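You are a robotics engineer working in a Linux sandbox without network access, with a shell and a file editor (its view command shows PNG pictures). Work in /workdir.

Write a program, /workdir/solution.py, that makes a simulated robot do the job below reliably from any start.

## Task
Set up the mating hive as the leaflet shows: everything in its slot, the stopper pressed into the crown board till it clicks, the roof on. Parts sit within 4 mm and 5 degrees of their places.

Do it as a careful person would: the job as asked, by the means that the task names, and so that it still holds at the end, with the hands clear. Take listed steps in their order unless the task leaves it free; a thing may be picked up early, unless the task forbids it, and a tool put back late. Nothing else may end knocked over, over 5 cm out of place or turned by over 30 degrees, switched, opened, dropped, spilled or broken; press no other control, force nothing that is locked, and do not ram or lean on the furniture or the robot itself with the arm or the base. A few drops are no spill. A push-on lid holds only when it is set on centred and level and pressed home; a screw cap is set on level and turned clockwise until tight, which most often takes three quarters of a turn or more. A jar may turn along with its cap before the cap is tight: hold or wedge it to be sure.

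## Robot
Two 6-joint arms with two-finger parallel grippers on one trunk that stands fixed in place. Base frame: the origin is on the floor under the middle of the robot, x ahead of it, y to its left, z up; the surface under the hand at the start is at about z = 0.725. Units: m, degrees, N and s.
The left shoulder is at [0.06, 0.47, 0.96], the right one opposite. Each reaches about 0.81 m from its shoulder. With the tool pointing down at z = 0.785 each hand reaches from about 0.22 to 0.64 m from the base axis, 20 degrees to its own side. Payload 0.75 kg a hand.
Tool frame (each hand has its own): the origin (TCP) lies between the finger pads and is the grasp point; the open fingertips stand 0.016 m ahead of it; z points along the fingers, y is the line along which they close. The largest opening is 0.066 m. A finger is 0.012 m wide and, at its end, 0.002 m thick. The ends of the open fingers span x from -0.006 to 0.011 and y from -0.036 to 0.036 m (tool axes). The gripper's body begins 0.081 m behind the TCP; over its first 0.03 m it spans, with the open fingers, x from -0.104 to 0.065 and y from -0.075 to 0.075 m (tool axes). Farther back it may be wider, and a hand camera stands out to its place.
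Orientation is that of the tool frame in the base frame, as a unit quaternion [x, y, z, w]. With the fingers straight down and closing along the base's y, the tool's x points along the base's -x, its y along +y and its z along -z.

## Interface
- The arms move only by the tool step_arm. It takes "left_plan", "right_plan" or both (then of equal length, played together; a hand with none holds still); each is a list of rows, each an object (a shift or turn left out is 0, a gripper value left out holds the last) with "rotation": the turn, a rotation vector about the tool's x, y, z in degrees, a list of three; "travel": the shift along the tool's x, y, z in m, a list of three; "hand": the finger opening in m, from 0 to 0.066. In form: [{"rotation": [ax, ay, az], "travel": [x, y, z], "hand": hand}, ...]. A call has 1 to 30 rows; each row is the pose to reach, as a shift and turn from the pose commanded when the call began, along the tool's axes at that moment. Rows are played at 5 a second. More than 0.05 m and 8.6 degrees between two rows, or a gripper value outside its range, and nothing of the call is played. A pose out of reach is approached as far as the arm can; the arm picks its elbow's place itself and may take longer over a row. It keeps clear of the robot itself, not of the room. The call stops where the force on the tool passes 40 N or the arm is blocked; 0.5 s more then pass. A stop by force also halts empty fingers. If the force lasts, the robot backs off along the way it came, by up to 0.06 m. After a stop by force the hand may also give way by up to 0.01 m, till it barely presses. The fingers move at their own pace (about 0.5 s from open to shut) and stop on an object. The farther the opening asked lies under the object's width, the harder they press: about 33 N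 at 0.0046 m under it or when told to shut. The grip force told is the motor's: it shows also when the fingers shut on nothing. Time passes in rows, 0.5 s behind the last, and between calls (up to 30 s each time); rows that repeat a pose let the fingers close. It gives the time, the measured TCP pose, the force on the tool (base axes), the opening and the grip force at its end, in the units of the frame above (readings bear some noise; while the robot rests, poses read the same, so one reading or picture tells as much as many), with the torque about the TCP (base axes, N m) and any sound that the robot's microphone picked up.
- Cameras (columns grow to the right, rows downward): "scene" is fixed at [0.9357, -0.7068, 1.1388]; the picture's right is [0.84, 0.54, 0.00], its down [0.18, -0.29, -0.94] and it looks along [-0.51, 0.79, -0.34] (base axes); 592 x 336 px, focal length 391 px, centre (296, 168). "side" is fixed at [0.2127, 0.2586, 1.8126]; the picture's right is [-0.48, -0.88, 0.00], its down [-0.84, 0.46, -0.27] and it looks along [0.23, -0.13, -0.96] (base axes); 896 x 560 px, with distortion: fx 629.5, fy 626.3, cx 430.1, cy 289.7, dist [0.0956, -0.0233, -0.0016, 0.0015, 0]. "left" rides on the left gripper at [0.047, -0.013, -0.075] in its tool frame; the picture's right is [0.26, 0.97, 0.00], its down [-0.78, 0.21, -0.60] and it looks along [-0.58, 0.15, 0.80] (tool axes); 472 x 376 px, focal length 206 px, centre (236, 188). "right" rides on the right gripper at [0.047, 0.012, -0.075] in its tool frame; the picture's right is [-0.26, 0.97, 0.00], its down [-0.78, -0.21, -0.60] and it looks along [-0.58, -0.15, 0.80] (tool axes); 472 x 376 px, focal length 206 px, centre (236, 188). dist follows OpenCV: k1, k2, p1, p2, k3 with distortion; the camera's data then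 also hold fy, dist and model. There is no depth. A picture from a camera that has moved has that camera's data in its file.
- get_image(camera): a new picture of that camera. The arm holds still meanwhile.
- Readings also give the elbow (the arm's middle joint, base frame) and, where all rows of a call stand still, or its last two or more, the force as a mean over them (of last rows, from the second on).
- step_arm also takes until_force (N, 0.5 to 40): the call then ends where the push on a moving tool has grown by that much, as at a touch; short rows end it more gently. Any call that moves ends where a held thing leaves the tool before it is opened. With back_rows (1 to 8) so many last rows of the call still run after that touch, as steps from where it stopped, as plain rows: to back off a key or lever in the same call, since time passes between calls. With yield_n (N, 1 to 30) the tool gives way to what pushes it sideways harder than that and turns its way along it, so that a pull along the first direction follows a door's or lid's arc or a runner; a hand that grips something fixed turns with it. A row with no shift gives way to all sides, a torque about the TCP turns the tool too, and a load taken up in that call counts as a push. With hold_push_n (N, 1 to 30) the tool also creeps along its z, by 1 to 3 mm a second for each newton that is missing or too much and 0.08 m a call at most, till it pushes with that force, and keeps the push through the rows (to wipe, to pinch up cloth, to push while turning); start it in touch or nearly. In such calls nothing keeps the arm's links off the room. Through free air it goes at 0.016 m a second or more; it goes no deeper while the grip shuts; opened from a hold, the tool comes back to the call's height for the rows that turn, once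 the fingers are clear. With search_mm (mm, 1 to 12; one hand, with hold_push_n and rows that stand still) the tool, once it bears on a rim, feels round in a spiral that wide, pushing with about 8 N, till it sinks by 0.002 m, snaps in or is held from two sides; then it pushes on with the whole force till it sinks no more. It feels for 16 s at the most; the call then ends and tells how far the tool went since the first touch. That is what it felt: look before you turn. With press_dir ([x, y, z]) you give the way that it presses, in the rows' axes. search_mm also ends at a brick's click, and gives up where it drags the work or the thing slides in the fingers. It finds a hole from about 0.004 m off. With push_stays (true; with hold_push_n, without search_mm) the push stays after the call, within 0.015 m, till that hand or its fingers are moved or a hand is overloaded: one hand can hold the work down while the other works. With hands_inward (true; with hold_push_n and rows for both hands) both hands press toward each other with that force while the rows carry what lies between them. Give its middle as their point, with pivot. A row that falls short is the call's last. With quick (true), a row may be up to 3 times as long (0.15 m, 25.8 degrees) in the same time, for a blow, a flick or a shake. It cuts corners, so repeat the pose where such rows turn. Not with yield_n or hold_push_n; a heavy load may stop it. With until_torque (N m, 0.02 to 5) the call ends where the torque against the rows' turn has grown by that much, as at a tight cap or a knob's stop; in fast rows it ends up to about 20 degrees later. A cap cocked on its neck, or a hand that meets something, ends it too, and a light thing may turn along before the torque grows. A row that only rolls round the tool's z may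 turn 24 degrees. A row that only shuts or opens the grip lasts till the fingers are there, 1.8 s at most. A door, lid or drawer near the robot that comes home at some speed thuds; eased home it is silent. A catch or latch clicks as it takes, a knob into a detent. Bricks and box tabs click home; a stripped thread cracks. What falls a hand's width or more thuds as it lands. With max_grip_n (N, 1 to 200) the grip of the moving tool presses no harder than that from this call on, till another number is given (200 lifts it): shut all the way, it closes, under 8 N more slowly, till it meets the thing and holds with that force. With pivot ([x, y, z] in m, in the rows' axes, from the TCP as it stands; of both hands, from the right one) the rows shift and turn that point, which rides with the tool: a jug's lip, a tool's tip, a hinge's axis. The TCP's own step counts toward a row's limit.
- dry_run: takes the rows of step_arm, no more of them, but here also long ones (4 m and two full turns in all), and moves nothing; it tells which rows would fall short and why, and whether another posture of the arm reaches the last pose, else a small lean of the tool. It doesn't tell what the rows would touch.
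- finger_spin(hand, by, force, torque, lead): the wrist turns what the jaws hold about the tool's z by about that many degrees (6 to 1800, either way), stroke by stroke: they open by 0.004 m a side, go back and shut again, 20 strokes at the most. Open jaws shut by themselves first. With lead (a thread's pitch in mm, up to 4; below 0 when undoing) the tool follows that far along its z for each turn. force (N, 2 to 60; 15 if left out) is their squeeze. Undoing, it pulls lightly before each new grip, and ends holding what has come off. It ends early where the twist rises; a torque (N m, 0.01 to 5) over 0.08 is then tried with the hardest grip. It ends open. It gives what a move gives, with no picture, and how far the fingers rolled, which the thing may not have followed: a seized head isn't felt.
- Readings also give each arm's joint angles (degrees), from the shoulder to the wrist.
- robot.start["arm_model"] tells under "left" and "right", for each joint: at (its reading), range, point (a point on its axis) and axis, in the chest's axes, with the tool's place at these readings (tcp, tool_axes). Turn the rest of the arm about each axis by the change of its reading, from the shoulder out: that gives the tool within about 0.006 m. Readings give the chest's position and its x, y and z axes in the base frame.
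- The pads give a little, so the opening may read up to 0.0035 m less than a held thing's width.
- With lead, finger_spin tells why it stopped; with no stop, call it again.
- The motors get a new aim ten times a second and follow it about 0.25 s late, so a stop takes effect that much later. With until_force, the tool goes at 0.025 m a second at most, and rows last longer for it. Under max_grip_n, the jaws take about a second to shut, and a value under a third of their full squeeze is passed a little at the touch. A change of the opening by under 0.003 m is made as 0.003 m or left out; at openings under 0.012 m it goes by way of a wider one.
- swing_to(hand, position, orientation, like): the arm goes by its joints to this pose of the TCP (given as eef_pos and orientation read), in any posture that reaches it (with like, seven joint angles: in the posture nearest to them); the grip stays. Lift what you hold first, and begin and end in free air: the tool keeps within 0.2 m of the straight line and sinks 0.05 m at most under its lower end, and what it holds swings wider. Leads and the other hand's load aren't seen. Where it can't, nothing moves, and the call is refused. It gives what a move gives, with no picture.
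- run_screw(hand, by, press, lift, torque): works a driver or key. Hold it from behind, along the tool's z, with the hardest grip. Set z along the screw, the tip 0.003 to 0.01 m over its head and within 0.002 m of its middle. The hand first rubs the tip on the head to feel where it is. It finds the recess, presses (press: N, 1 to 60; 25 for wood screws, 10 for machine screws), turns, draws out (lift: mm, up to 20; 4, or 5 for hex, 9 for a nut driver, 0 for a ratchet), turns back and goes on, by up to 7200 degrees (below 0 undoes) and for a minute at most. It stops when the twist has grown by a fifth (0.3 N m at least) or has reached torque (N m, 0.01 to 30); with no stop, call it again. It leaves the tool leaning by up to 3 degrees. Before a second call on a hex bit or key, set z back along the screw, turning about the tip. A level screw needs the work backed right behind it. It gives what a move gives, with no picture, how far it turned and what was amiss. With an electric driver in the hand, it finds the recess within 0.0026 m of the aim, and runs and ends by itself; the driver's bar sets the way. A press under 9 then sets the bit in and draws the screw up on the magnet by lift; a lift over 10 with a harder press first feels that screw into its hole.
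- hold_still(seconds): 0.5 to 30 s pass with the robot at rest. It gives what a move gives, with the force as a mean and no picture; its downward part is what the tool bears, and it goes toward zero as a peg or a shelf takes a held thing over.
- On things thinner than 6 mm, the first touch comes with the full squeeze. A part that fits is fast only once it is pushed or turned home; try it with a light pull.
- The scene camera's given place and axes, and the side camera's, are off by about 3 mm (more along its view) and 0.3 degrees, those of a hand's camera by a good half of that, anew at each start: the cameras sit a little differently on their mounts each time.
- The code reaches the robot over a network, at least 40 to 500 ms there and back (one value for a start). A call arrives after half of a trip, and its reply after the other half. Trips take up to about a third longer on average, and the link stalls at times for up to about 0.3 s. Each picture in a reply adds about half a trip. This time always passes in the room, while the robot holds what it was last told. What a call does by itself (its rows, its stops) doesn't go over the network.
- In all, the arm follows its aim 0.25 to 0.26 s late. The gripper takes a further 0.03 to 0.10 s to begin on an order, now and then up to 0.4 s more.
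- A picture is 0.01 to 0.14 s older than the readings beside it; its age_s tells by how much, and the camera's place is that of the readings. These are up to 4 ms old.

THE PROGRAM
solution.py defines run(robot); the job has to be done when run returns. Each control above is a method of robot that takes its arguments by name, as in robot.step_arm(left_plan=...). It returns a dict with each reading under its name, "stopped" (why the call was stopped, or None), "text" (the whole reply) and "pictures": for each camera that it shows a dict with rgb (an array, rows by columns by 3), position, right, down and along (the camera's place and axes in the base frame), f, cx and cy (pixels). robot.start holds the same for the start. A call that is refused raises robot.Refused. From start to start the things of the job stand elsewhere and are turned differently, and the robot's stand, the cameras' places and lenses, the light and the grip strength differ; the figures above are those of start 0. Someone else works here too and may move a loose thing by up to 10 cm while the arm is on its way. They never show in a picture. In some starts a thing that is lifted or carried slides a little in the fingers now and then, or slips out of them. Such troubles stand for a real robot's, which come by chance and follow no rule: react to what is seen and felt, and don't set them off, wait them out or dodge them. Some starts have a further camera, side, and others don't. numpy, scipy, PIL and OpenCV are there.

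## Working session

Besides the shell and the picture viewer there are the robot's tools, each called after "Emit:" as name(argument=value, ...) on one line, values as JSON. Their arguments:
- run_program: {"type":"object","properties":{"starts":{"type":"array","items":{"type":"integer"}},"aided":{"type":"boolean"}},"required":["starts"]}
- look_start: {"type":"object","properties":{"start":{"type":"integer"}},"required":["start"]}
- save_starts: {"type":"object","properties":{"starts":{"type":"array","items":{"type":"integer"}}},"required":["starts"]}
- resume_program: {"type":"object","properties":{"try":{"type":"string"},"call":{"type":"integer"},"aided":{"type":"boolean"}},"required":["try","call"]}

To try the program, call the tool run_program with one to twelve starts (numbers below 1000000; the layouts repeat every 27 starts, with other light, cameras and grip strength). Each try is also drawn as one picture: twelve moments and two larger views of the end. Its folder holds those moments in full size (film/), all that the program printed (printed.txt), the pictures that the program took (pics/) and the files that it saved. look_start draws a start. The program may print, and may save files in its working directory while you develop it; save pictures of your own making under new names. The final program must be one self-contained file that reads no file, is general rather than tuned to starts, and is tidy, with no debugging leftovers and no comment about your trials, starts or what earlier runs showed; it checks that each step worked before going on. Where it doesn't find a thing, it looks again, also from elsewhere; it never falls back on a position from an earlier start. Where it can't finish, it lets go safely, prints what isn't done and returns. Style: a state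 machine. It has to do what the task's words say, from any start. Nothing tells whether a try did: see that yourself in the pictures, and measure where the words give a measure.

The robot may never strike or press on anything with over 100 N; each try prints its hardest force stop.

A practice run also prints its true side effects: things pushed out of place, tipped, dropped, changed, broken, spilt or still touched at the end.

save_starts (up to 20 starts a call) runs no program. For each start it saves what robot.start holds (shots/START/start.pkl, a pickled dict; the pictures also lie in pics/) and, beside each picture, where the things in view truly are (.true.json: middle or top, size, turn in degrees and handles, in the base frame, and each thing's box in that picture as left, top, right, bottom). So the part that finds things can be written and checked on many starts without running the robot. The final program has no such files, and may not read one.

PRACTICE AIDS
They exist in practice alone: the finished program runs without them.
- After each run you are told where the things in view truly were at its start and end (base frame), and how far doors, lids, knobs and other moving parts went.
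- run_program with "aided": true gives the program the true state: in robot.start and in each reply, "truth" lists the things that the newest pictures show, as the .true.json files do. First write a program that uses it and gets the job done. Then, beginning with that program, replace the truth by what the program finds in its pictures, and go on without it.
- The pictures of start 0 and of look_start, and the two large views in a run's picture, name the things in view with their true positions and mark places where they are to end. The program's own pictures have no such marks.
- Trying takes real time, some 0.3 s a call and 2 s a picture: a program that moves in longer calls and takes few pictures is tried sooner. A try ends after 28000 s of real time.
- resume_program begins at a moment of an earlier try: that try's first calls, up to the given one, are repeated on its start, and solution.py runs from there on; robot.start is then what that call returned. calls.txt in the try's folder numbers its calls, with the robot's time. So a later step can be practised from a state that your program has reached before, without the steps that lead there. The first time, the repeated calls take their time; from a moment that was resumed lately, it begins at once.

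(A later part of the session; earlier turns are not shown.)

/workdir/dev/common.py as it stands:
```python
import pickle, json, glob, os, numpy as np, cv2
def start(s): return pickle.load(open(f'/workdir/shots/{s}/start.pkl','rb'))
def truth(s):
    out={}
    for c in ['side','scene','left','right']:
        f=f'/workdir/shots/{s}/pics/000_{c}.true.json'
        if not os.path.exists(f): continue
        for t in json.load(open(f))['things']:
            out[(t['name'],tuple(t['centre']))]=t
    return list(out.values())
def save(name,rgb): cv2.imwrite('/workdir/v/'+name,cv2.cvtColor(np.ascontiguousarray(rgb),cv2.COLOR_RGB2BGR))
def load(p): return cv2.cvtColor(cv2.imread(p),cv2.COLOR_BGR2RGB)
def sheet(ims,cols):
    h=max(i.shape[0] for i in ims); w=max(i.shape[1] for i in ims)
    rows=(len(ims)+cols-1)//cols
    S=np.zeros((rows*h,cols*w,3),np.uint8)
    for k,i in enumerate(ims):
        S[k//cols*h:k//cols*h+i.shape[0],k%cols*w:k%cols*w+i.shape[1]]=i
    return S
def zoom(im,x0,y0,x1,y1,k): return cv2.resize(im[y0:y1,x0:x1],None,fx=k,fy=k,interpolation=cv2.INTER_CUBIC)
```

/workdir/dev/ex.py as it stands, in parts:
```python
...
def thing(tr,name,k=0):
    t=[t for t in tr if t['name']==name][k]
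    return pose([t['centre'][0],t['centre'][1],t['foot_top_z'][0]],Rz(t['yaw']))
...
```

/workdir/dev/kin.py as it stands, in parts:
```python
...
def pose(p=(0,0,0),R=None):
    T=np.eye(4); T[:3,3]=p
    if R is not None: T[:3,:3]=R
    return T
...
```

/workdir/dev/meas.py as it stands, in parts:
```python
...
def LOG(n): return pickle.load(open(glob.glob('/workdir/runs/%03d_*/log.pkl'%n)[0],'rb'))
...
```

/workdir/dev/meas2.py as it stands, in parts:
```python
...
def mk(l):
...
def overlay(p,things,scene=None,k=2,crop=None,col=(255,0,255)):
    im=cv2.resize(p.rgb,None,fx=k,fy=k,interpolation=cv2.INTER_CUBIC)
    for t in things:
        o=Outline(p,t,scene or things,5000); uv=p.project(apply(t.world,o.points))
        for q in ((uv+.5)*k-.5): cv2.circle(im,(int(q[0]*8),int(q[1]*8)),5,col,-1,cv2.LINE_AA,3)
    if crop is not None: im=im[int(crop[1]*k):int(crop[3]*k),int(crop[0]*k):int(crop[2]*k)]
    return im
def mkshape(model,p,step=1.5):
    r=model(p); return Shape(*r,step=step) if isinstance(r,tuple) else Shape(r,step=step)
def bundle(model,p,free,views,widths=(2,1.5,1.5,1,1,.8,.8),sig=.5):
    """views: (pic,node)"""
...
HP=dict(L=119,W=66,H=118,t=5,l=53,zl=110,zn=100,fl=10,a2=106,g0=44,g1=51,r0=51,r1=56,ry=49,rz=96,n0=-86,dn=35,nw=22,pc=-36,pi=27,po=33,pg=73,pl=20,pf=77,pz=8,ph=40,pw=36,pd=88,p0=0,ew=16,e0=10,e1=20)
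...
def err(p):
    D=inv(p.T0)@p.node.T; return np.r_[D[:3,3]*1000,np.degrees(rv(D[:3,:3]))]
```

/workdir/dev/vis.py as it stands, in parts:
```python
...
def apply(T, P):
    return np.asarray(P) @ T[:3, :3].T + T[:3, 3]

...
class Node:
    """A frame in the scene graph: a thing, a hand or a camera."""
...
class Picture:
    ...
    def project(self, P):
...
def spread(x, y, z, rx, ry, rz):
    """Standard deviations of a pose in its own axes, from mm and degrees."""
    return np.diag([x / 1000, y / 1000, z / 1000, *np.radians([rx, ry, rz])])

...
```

View /workdir/v/a.png

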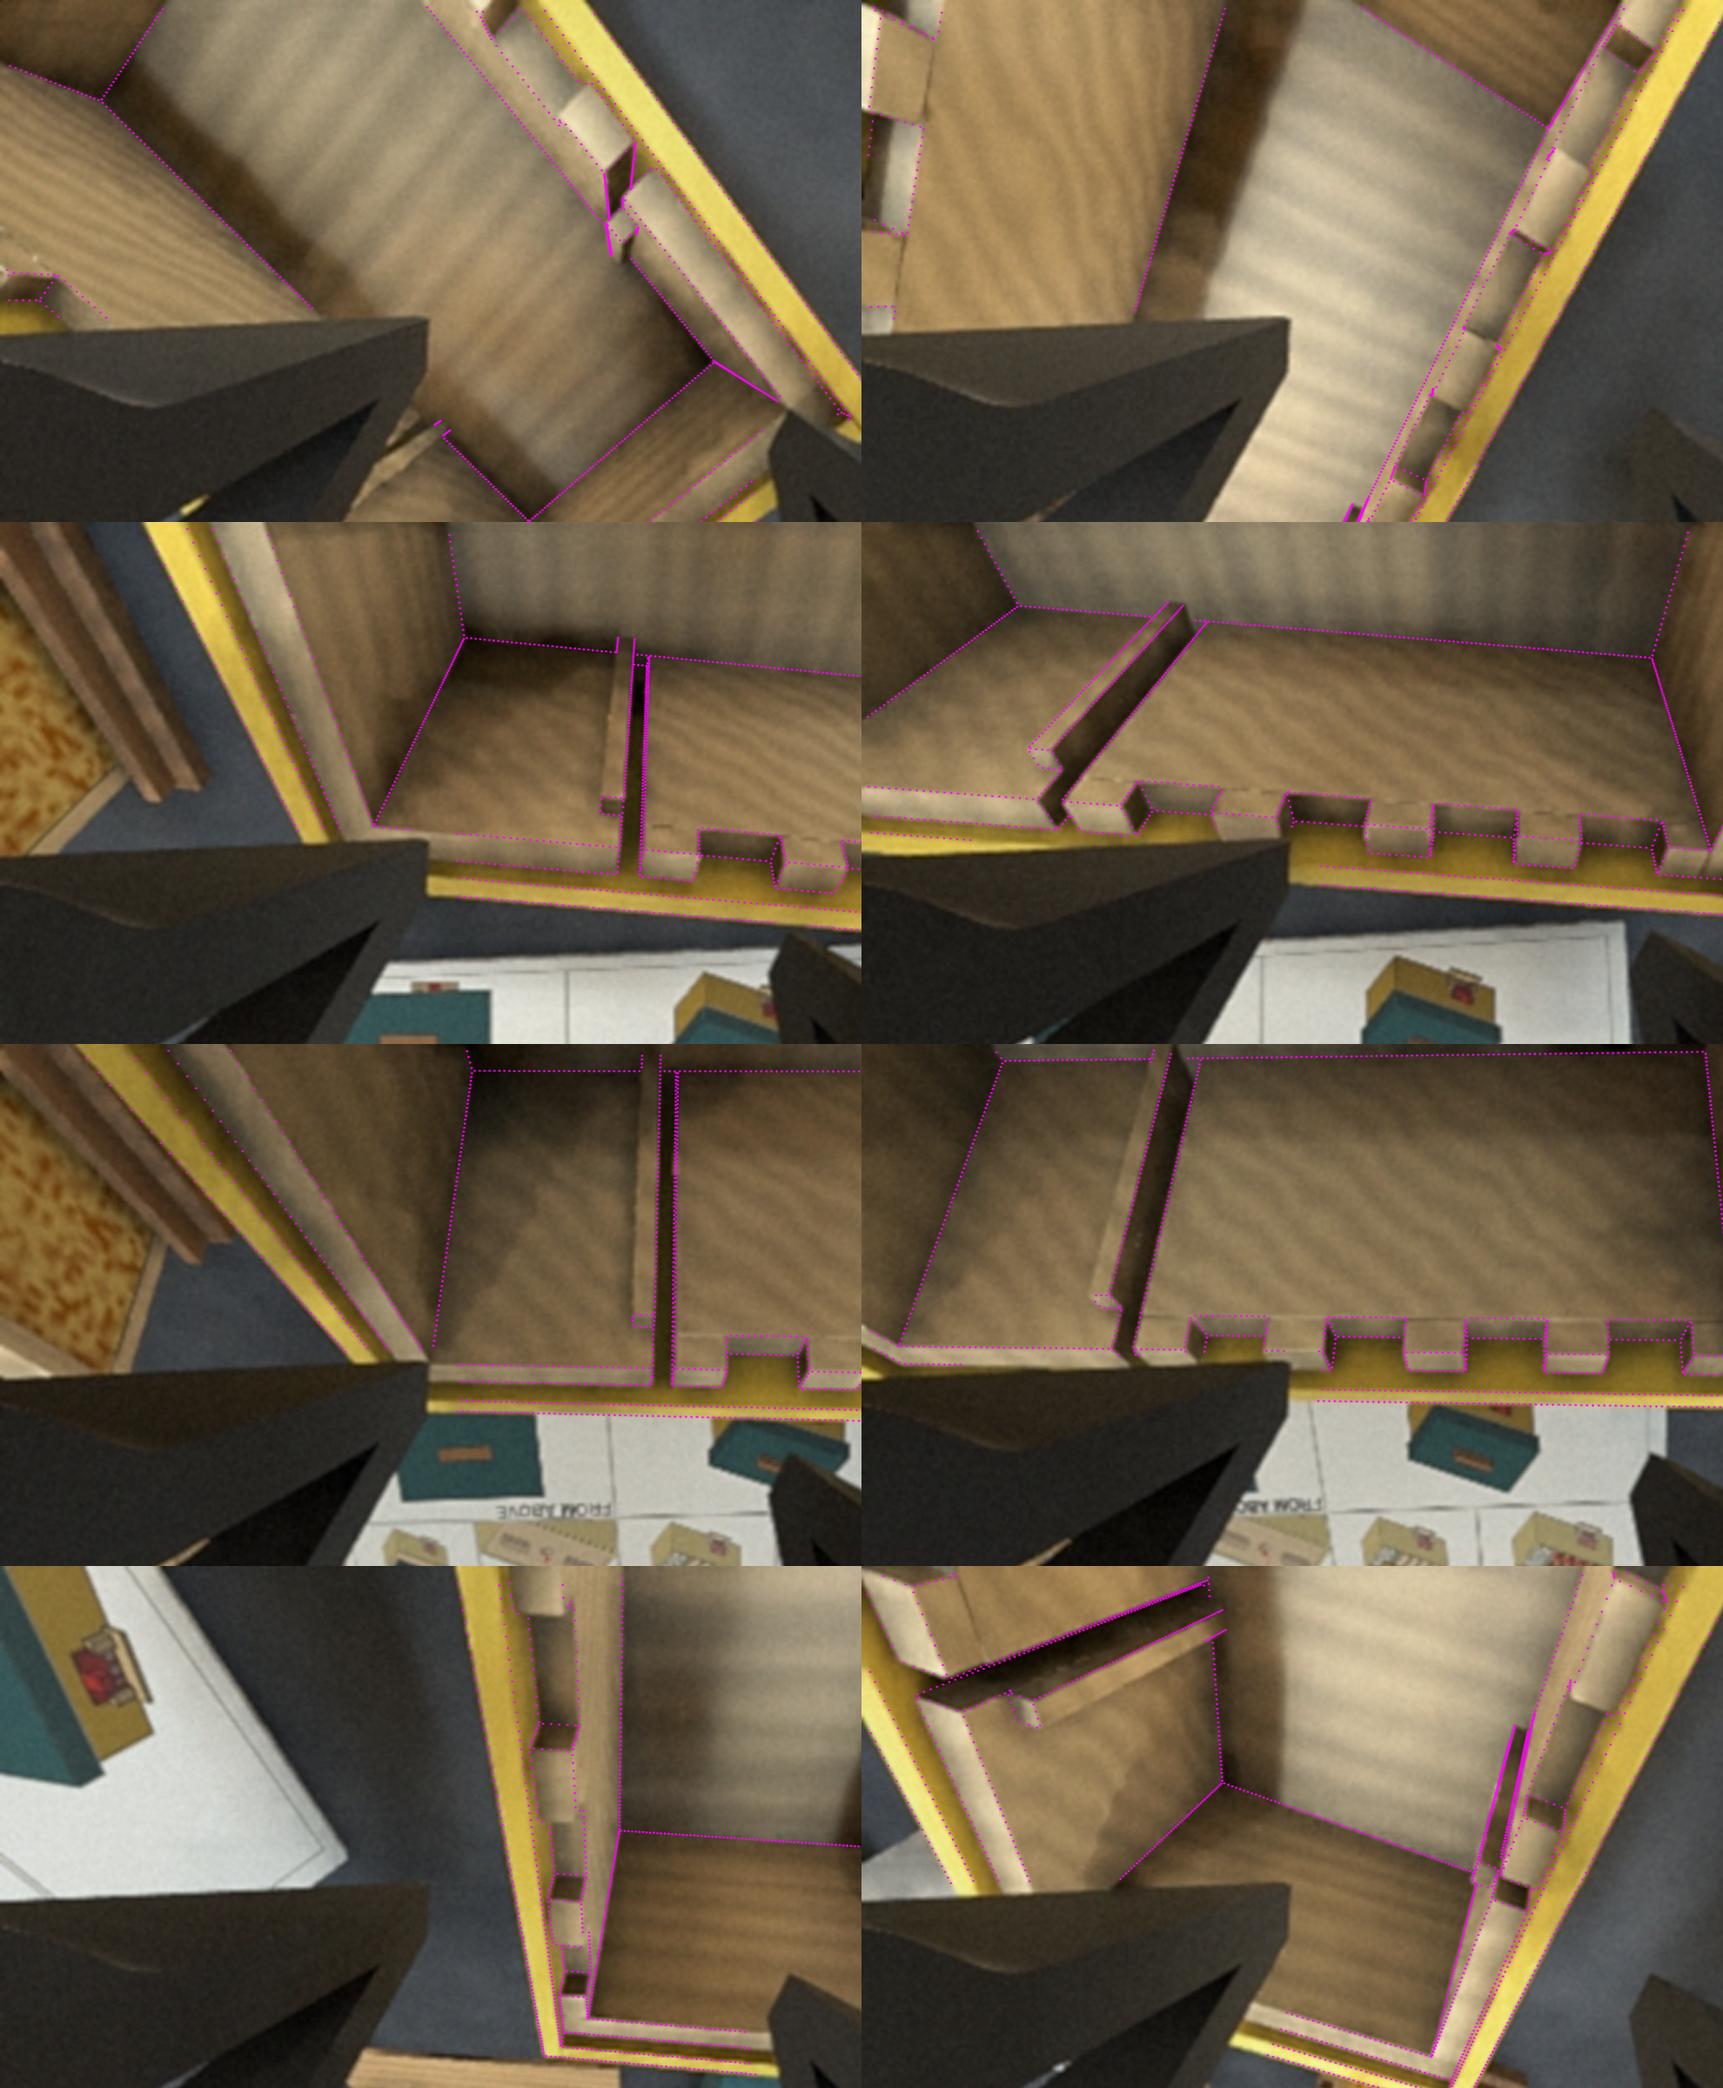

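```bash
cd /workdir/dev; cat > m2.py <<'E'
from meas2 import *
HP.update(W=66,H=118,t=6,l=52,zl=112,zn=102,fl=12,a2=105,g0=43,g1=49,r0=49,r1=54,ry=47,rz=100,n0=-85,dn=35,nw=20,pc=-40,pi=26,po=32,pg=71,pl=19,pf=75,pz=12,ph=44,pw=36,pd=88,p0=6,ew=16,e0=14,e1=24)
A=[l for l in pickle.load(open('../runs/004_start8/log.pkl','rb')) if l['cam']=='left']
def do(model,P,free,ls,W,sp=(5,5,5,2,2,4),th=20,rounds=2):
    for r in range(rounds):
        S=mkshape(model,P); V=[]
        for l in ls:
            p=mk(l); n=Node('x',W(l),S); f=Fit([p],[n],[n],{p.node:spread(*sp)},5)
            if r==rounds-1: print('  ',l['tag'],round(f.amount[n]),round(f.share[n],2),err(p))
            if f.amount[n]>th: V.append((p,n))
        bundle(model,P,free,V)
    return V
def crop(p,n,k=4,w=110,h=100,at=None):
    c=p.project(apply(n.world,(n.shape.low+n.shape.high)/2 if at is None else at)); x=int(np.clip(c[0]-w/2,0,472-w)); y=int(np.clip(c[1]-h/2,0,376-h))
    return overlay(p,[n],k=k,crop=(x,y,x+w,y+h))
ims=[]
V=do(hive,HP,'pc pi po pg pl pf pz ph pw p0 ew e0 e1'.split(),[A[4],A[6],A[13]]+LOG(6)[:11]+[LOG(5)[14]],hiveW)
ims+=[crop(p,n,3,150,133,[-.04,-.07,.025]) for p,n in V[3:7]]
M=LOG(5)
def by(tag): return [l for l in M if l['tag'].startswith(tag)]
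def T_(l,name):
    return thing(l['truth'] if any(t['name']==name for t in l['truth']) else truth(20),name)
def slide(p):
    return [(-25,25,0,p['t'],0,p['h'],'red'),(-p['tw'],p['tw'],-p['td'],0,p['t0'],p['t1'],'red')]+[(k*p['gp']-p['gw'],k*p['gp']+p['gw'],-.05,p['t']+.05,p['g0'],p['g1'],'dark') for k in range(-3,4)]
SP=dict(t=3,h=52,tw=7,td=19,t0=42,t1=56,gp=4.5,gw=1,g0=4,g1=15)
def slideW(l):
    t=[t for t in truth(20) if t['name']=='entrance slide'][0]
    return pose([t['centre'][0],t['centre'][1],.725],Rz(t['yaw']))@pose([0,.022,0],Rx(64))
V=do(slide,SP,list(SP),by('entrance')+[M[36]],slideW,(8,8,8,3,3,4),5,3)
ims+=[crop(p,n) for p,n in V[:4]]
def stopper(p): return [],[(p['r0'],p['r1'],0,22,'cork')]
def holder(p): return [(-32.5,32.5,-40,40,0,p['h'],'beech')]+[(s*p['a'],s*p['b'],-p['l'],p['l'],p['h'],32,'beech') for s in(1,-1)]
KP=dict(h=12,a=3,b=9,l=38)
V=do(holder,KP,list(KP),by('slideh'),lambda l:T_(l,'slide holder'))
ims+=[crop(p,n,2.5,180,160) for p,n in V[:4]]
def feeder(p):
    t=p['t']; h=p['h']
    return [(s*(24.5-t),s*24.5,-51,51,0,h,'white') for s in(1,-1)]+[(-24.5+t,24.5-t,s*(51-t),s*51,0,h,'white') for s in(1,-1)]+[(-24.5+t,24.5-t,-p['b'],p['b'],p['b0'],h,'white'),(-24.5+t,24.5-t,-51+t,51-t,0,p['f'],'fondant')]
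FP=dict(t=3,h=97,b=4,b0=85,f=60)
V=do(feeder,FP,list(FP),by('fond'),lambda l:T_(l,'fondant feeder'))
ims+=[crop(p,n,2,225,200) for p,n in V[:4]]
def crown(p): return [(-112,112,-59,59,0,p['t'],'ply')]+[(s*p['a'],s*p['b'],-p['w'],p['w'],p['t'],23,'beech') for s in(1,-1)],[(11,11,p['t'],p['t']+.05,'hole')]
CP=dict(t=6,a=40,b=90,w=7)
V=do(crown,CP,list(CP),by('crown'),lambda l:T_(l,'crown board'))
ims+=[crop(p,n,1.5,300,266) for p,n in V[:4]]
def roof(p): return [(-127,127,-74,74,0,p['t'],'teal'),(-p['a'],p['a'],-p['w'],p['w'],p['t'],66,'beech')]
RP=dict(t=44,a=45,w=9)
V=do(roof,RP,list(RP),by('hiveroof')+[M[18]],lambda l:T_(l,'hive roof'))
ims+=[crop(p,n,1.5,300,266) for p,n in V[:4]]
save('a.png',sheet(ims[:12],4)); save('b.png',sheet(ims[12:],4))
E
python3 m2.py
```

```text
pc=-40.15(0.11), pi=25.94(0.09), po=32.22(0.06), pg=71.37(0.08), pl=19.17(0.06), pf=75.33(0.04), pz=11.31(0.11), ph=43.79(0.12), pw=36.15(0.06), p0=3.88(0.14), ew=15.98(0.18), e0=15.99(0.18), e1=25.55(0.20)
   slots90_-0.07 961 0.59 [-5.07 -0.41  3.1  -0.56 -0.43  1.18]
   slots90_0.00 761 0.52 [-5.19 -1.    3.   -0.51 -0.38  1.31]
   frontlen180 376 0.58 [-1.28 -2.47  2.96  0.08 -0.59  1.26]
   matinghive_-90_80_130 217 0.49 [-2.65 -2.03  2.3  -0.97 -2.07  3.51]
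   matinghive_-90_65_130 276 0.57 [ 1.65  1.97  2.22 -3.02  0.05  3.29]
   matinghive_-90_50_130 186 0.59 [ 2.16  0.84  1.29 -2.75  2.08  2.79]
   matinghive_-90_35_150 375 0.57 [-0.47 -5.96  2.75  2.55  1.69  2.9 ]
   matinghive_-130_45_130 210 0.64 [-3.14  0.31  0.34 -0.26 -3.51  2.31]
   matinghive_-50_45_130 148 0.45 [-1.91  1.95  2.72 -2.53  0.94  3.81]
   matinghive_-30_30_190 290 0.5 [ 7.72 -7.28  2.75  1.61  2.37  3.16]
   matinghive_-165_55_130 153 0.56 [-3.38 -0.73  0.38 -1.4  -3.04  2.46]
   matinghive_-15_55_170 161 0.48 [-6.56  0.1   0.92 -1.53 -1.84  3.03]
   matinghive_-165_70_100 143 0.74 [-3.49 -2.23  0.96 -0.88 -2.76  3.14]
   matinghive_-15_70_150 149 0.42 [-5.69  0.51  0.43 -2.   -1.86  2.85]
   hiveroof_-90_45_250 165 0.55 [-6.59 -1.89 -1.54 -0.5  -2.52  7.38]
pc=-40.15(0.11), pi=25.94(0.09), po=32.22(0.06), pg=71.37(0.08), pl=19.17(0.06), pf=75.33(0.04), pz=11.31(0.11), ph=43.80(0.12), pw=36.15(0.06), p0=3.87(0.14), ew=15.98(0.18), e0=15.99(0.18), e1=25.54(0.20)
t=3.45(0.12), h=54.84(0.40), tw=7.73(0.13), td=17.44(0.21), t0=43.40(0.85), t1=55.95(0.34), gp=4.47(0.10), gw=1.06(0.20), g0=3.04(1.07), g1=13.12(1.24)
t=3.40(0.12), h=56.07(0.36), tw=7.81(0.13), td=17.96(0.20), t0=42.73(0.68), t1=55.81(0.32), gp=4.47(0.20), gw=0.86(0.37), g0=2.36(0.86), g1=4.57(1.07)
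   entranceslide_0_88_150 117 0.62 [ 1.15 -5.45  3.11 -0.2  -2.04  1.8 ]
   entranceslide_0_40_150 138 0.64 [1.47 2.79 3.54 0.04 0.72 2.07]
   entranceslide_-90_45_130 97 0.64 [ 4.23 -0.49  0.3   0.52  0.72  2.16]
   entranceslide_-135_30_150 118 0.57 [ 1.99 -4.03 -0.79  1.12  0.71  2.32]
   queenexcluder_0_50_140 54 0.47 [-6.95  1.37 -3.04 -1.21 -0.68  2.1 ]
t=3.38(0.12), h=56.08(0.36), tw=7.83(0.13), td=18.00(0.20), t0=42.64(0.68), t1=55.80(0.32), gp=4.57(1.41), gw=0.55(1.41), g0=1.76(0.93), g1=1.91(0.94)
h=11.23(0.13), a=2.68(0.05), b=8.40(0.06), l=36.90(0.11)
   slideholder_0_88_140 194 0.71 [-4.15  0.93  2.09  0.28 -0.76  1.83]
   slideholder_90_45_160 218 0.52 [ 1.27 -0.8   1.04 -0.67  1.06  2.12]
   slideholder_-90_45_160 308 0.73 [-1.18  0.49  2.41  0.6   0.59  1.91]
h=11.22(0.13), a=2.68(0.05), b=8.40(0.06), l=36.90(0.11)
t=2.98(0.05), h=97.00(0.33), b=4.04(0.06), b0=84.58(0.99), f=62.38(0.70)
   fondantfeeder_0_88_145 227 0.76 [-1.73  2.84  3.18 -0.32 -0.81  1.98]
   fondantfeeder_0_40_160 232 0.68 [ 1.03  0.72  1.11 -1.19  0.34  2.14]
   fondantfeeder_-90_45_145 234 0.74 [-2.62 -3.34  3.84  0.85  0.74  1.83]
   fondantfeeder_180_40_145 180 0.57 [-1.48  0.14  4.61  0.98 -0.17  1.96]
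t=2.98(0.05), h=97.02(0.33), b=4.04(0.06), b0=83.79(0.95), f=62.42(0.70)
t=6.29(0.08), a=40.38(0.08), b=93.38(0.50), w=8.62(0.07)
   crownboard_0_85_170 238 0.71 [-1.49  2.43  1.82 -3.84  0.06  3.8 ]
   crownboard_90_45_170 457 0.75 [ 1.94 -1.65  7.2   0.32  4.25  5.06]
   crownboard_-90_45_170 413 0.71 [ 3.2  -3.86 -5.87  3.66 -0.61  5.87]
   crownboard_180_40_185 240 0.73 [-11.46  -7.45  -2.84   0.72  -1.64   8.12]
t=6.32(0.08), a=40.38(0.08), b=94.58(0.15), w=8.57(0.07)
t=45.71(0.11), a=44.59(0.10), w=9.78(0.05)
   hiveroof_0_85_200 260 0.69 [-1.55  4.71 -0.56 -3.76 -1.01  6.47]
   hiveroof_90_45_200 318 0.53 [1.46 0.58 0.76 3.36 3.07 4.81]
   hiveroof_0_40_200 269 0.78 [ 1.85 -5.06 -5.97  3.95 -1.65  5.97]
   hiveroof_-90_45_250 363 0.66 [-7.61 -1.91 -1.78 -0.12 -2.4   7.58]
   hiveroof_180_40_200 224 0.67 [ 4.34 -5.92  3.24  2.06  3.66  6.24]
   park 201 0.51 [ 0.    4.91 -2.46 -4.2  -0.33  5.27]
t=45.71(0.11), a=44.59(0.10), w=9.78(0.05)
```

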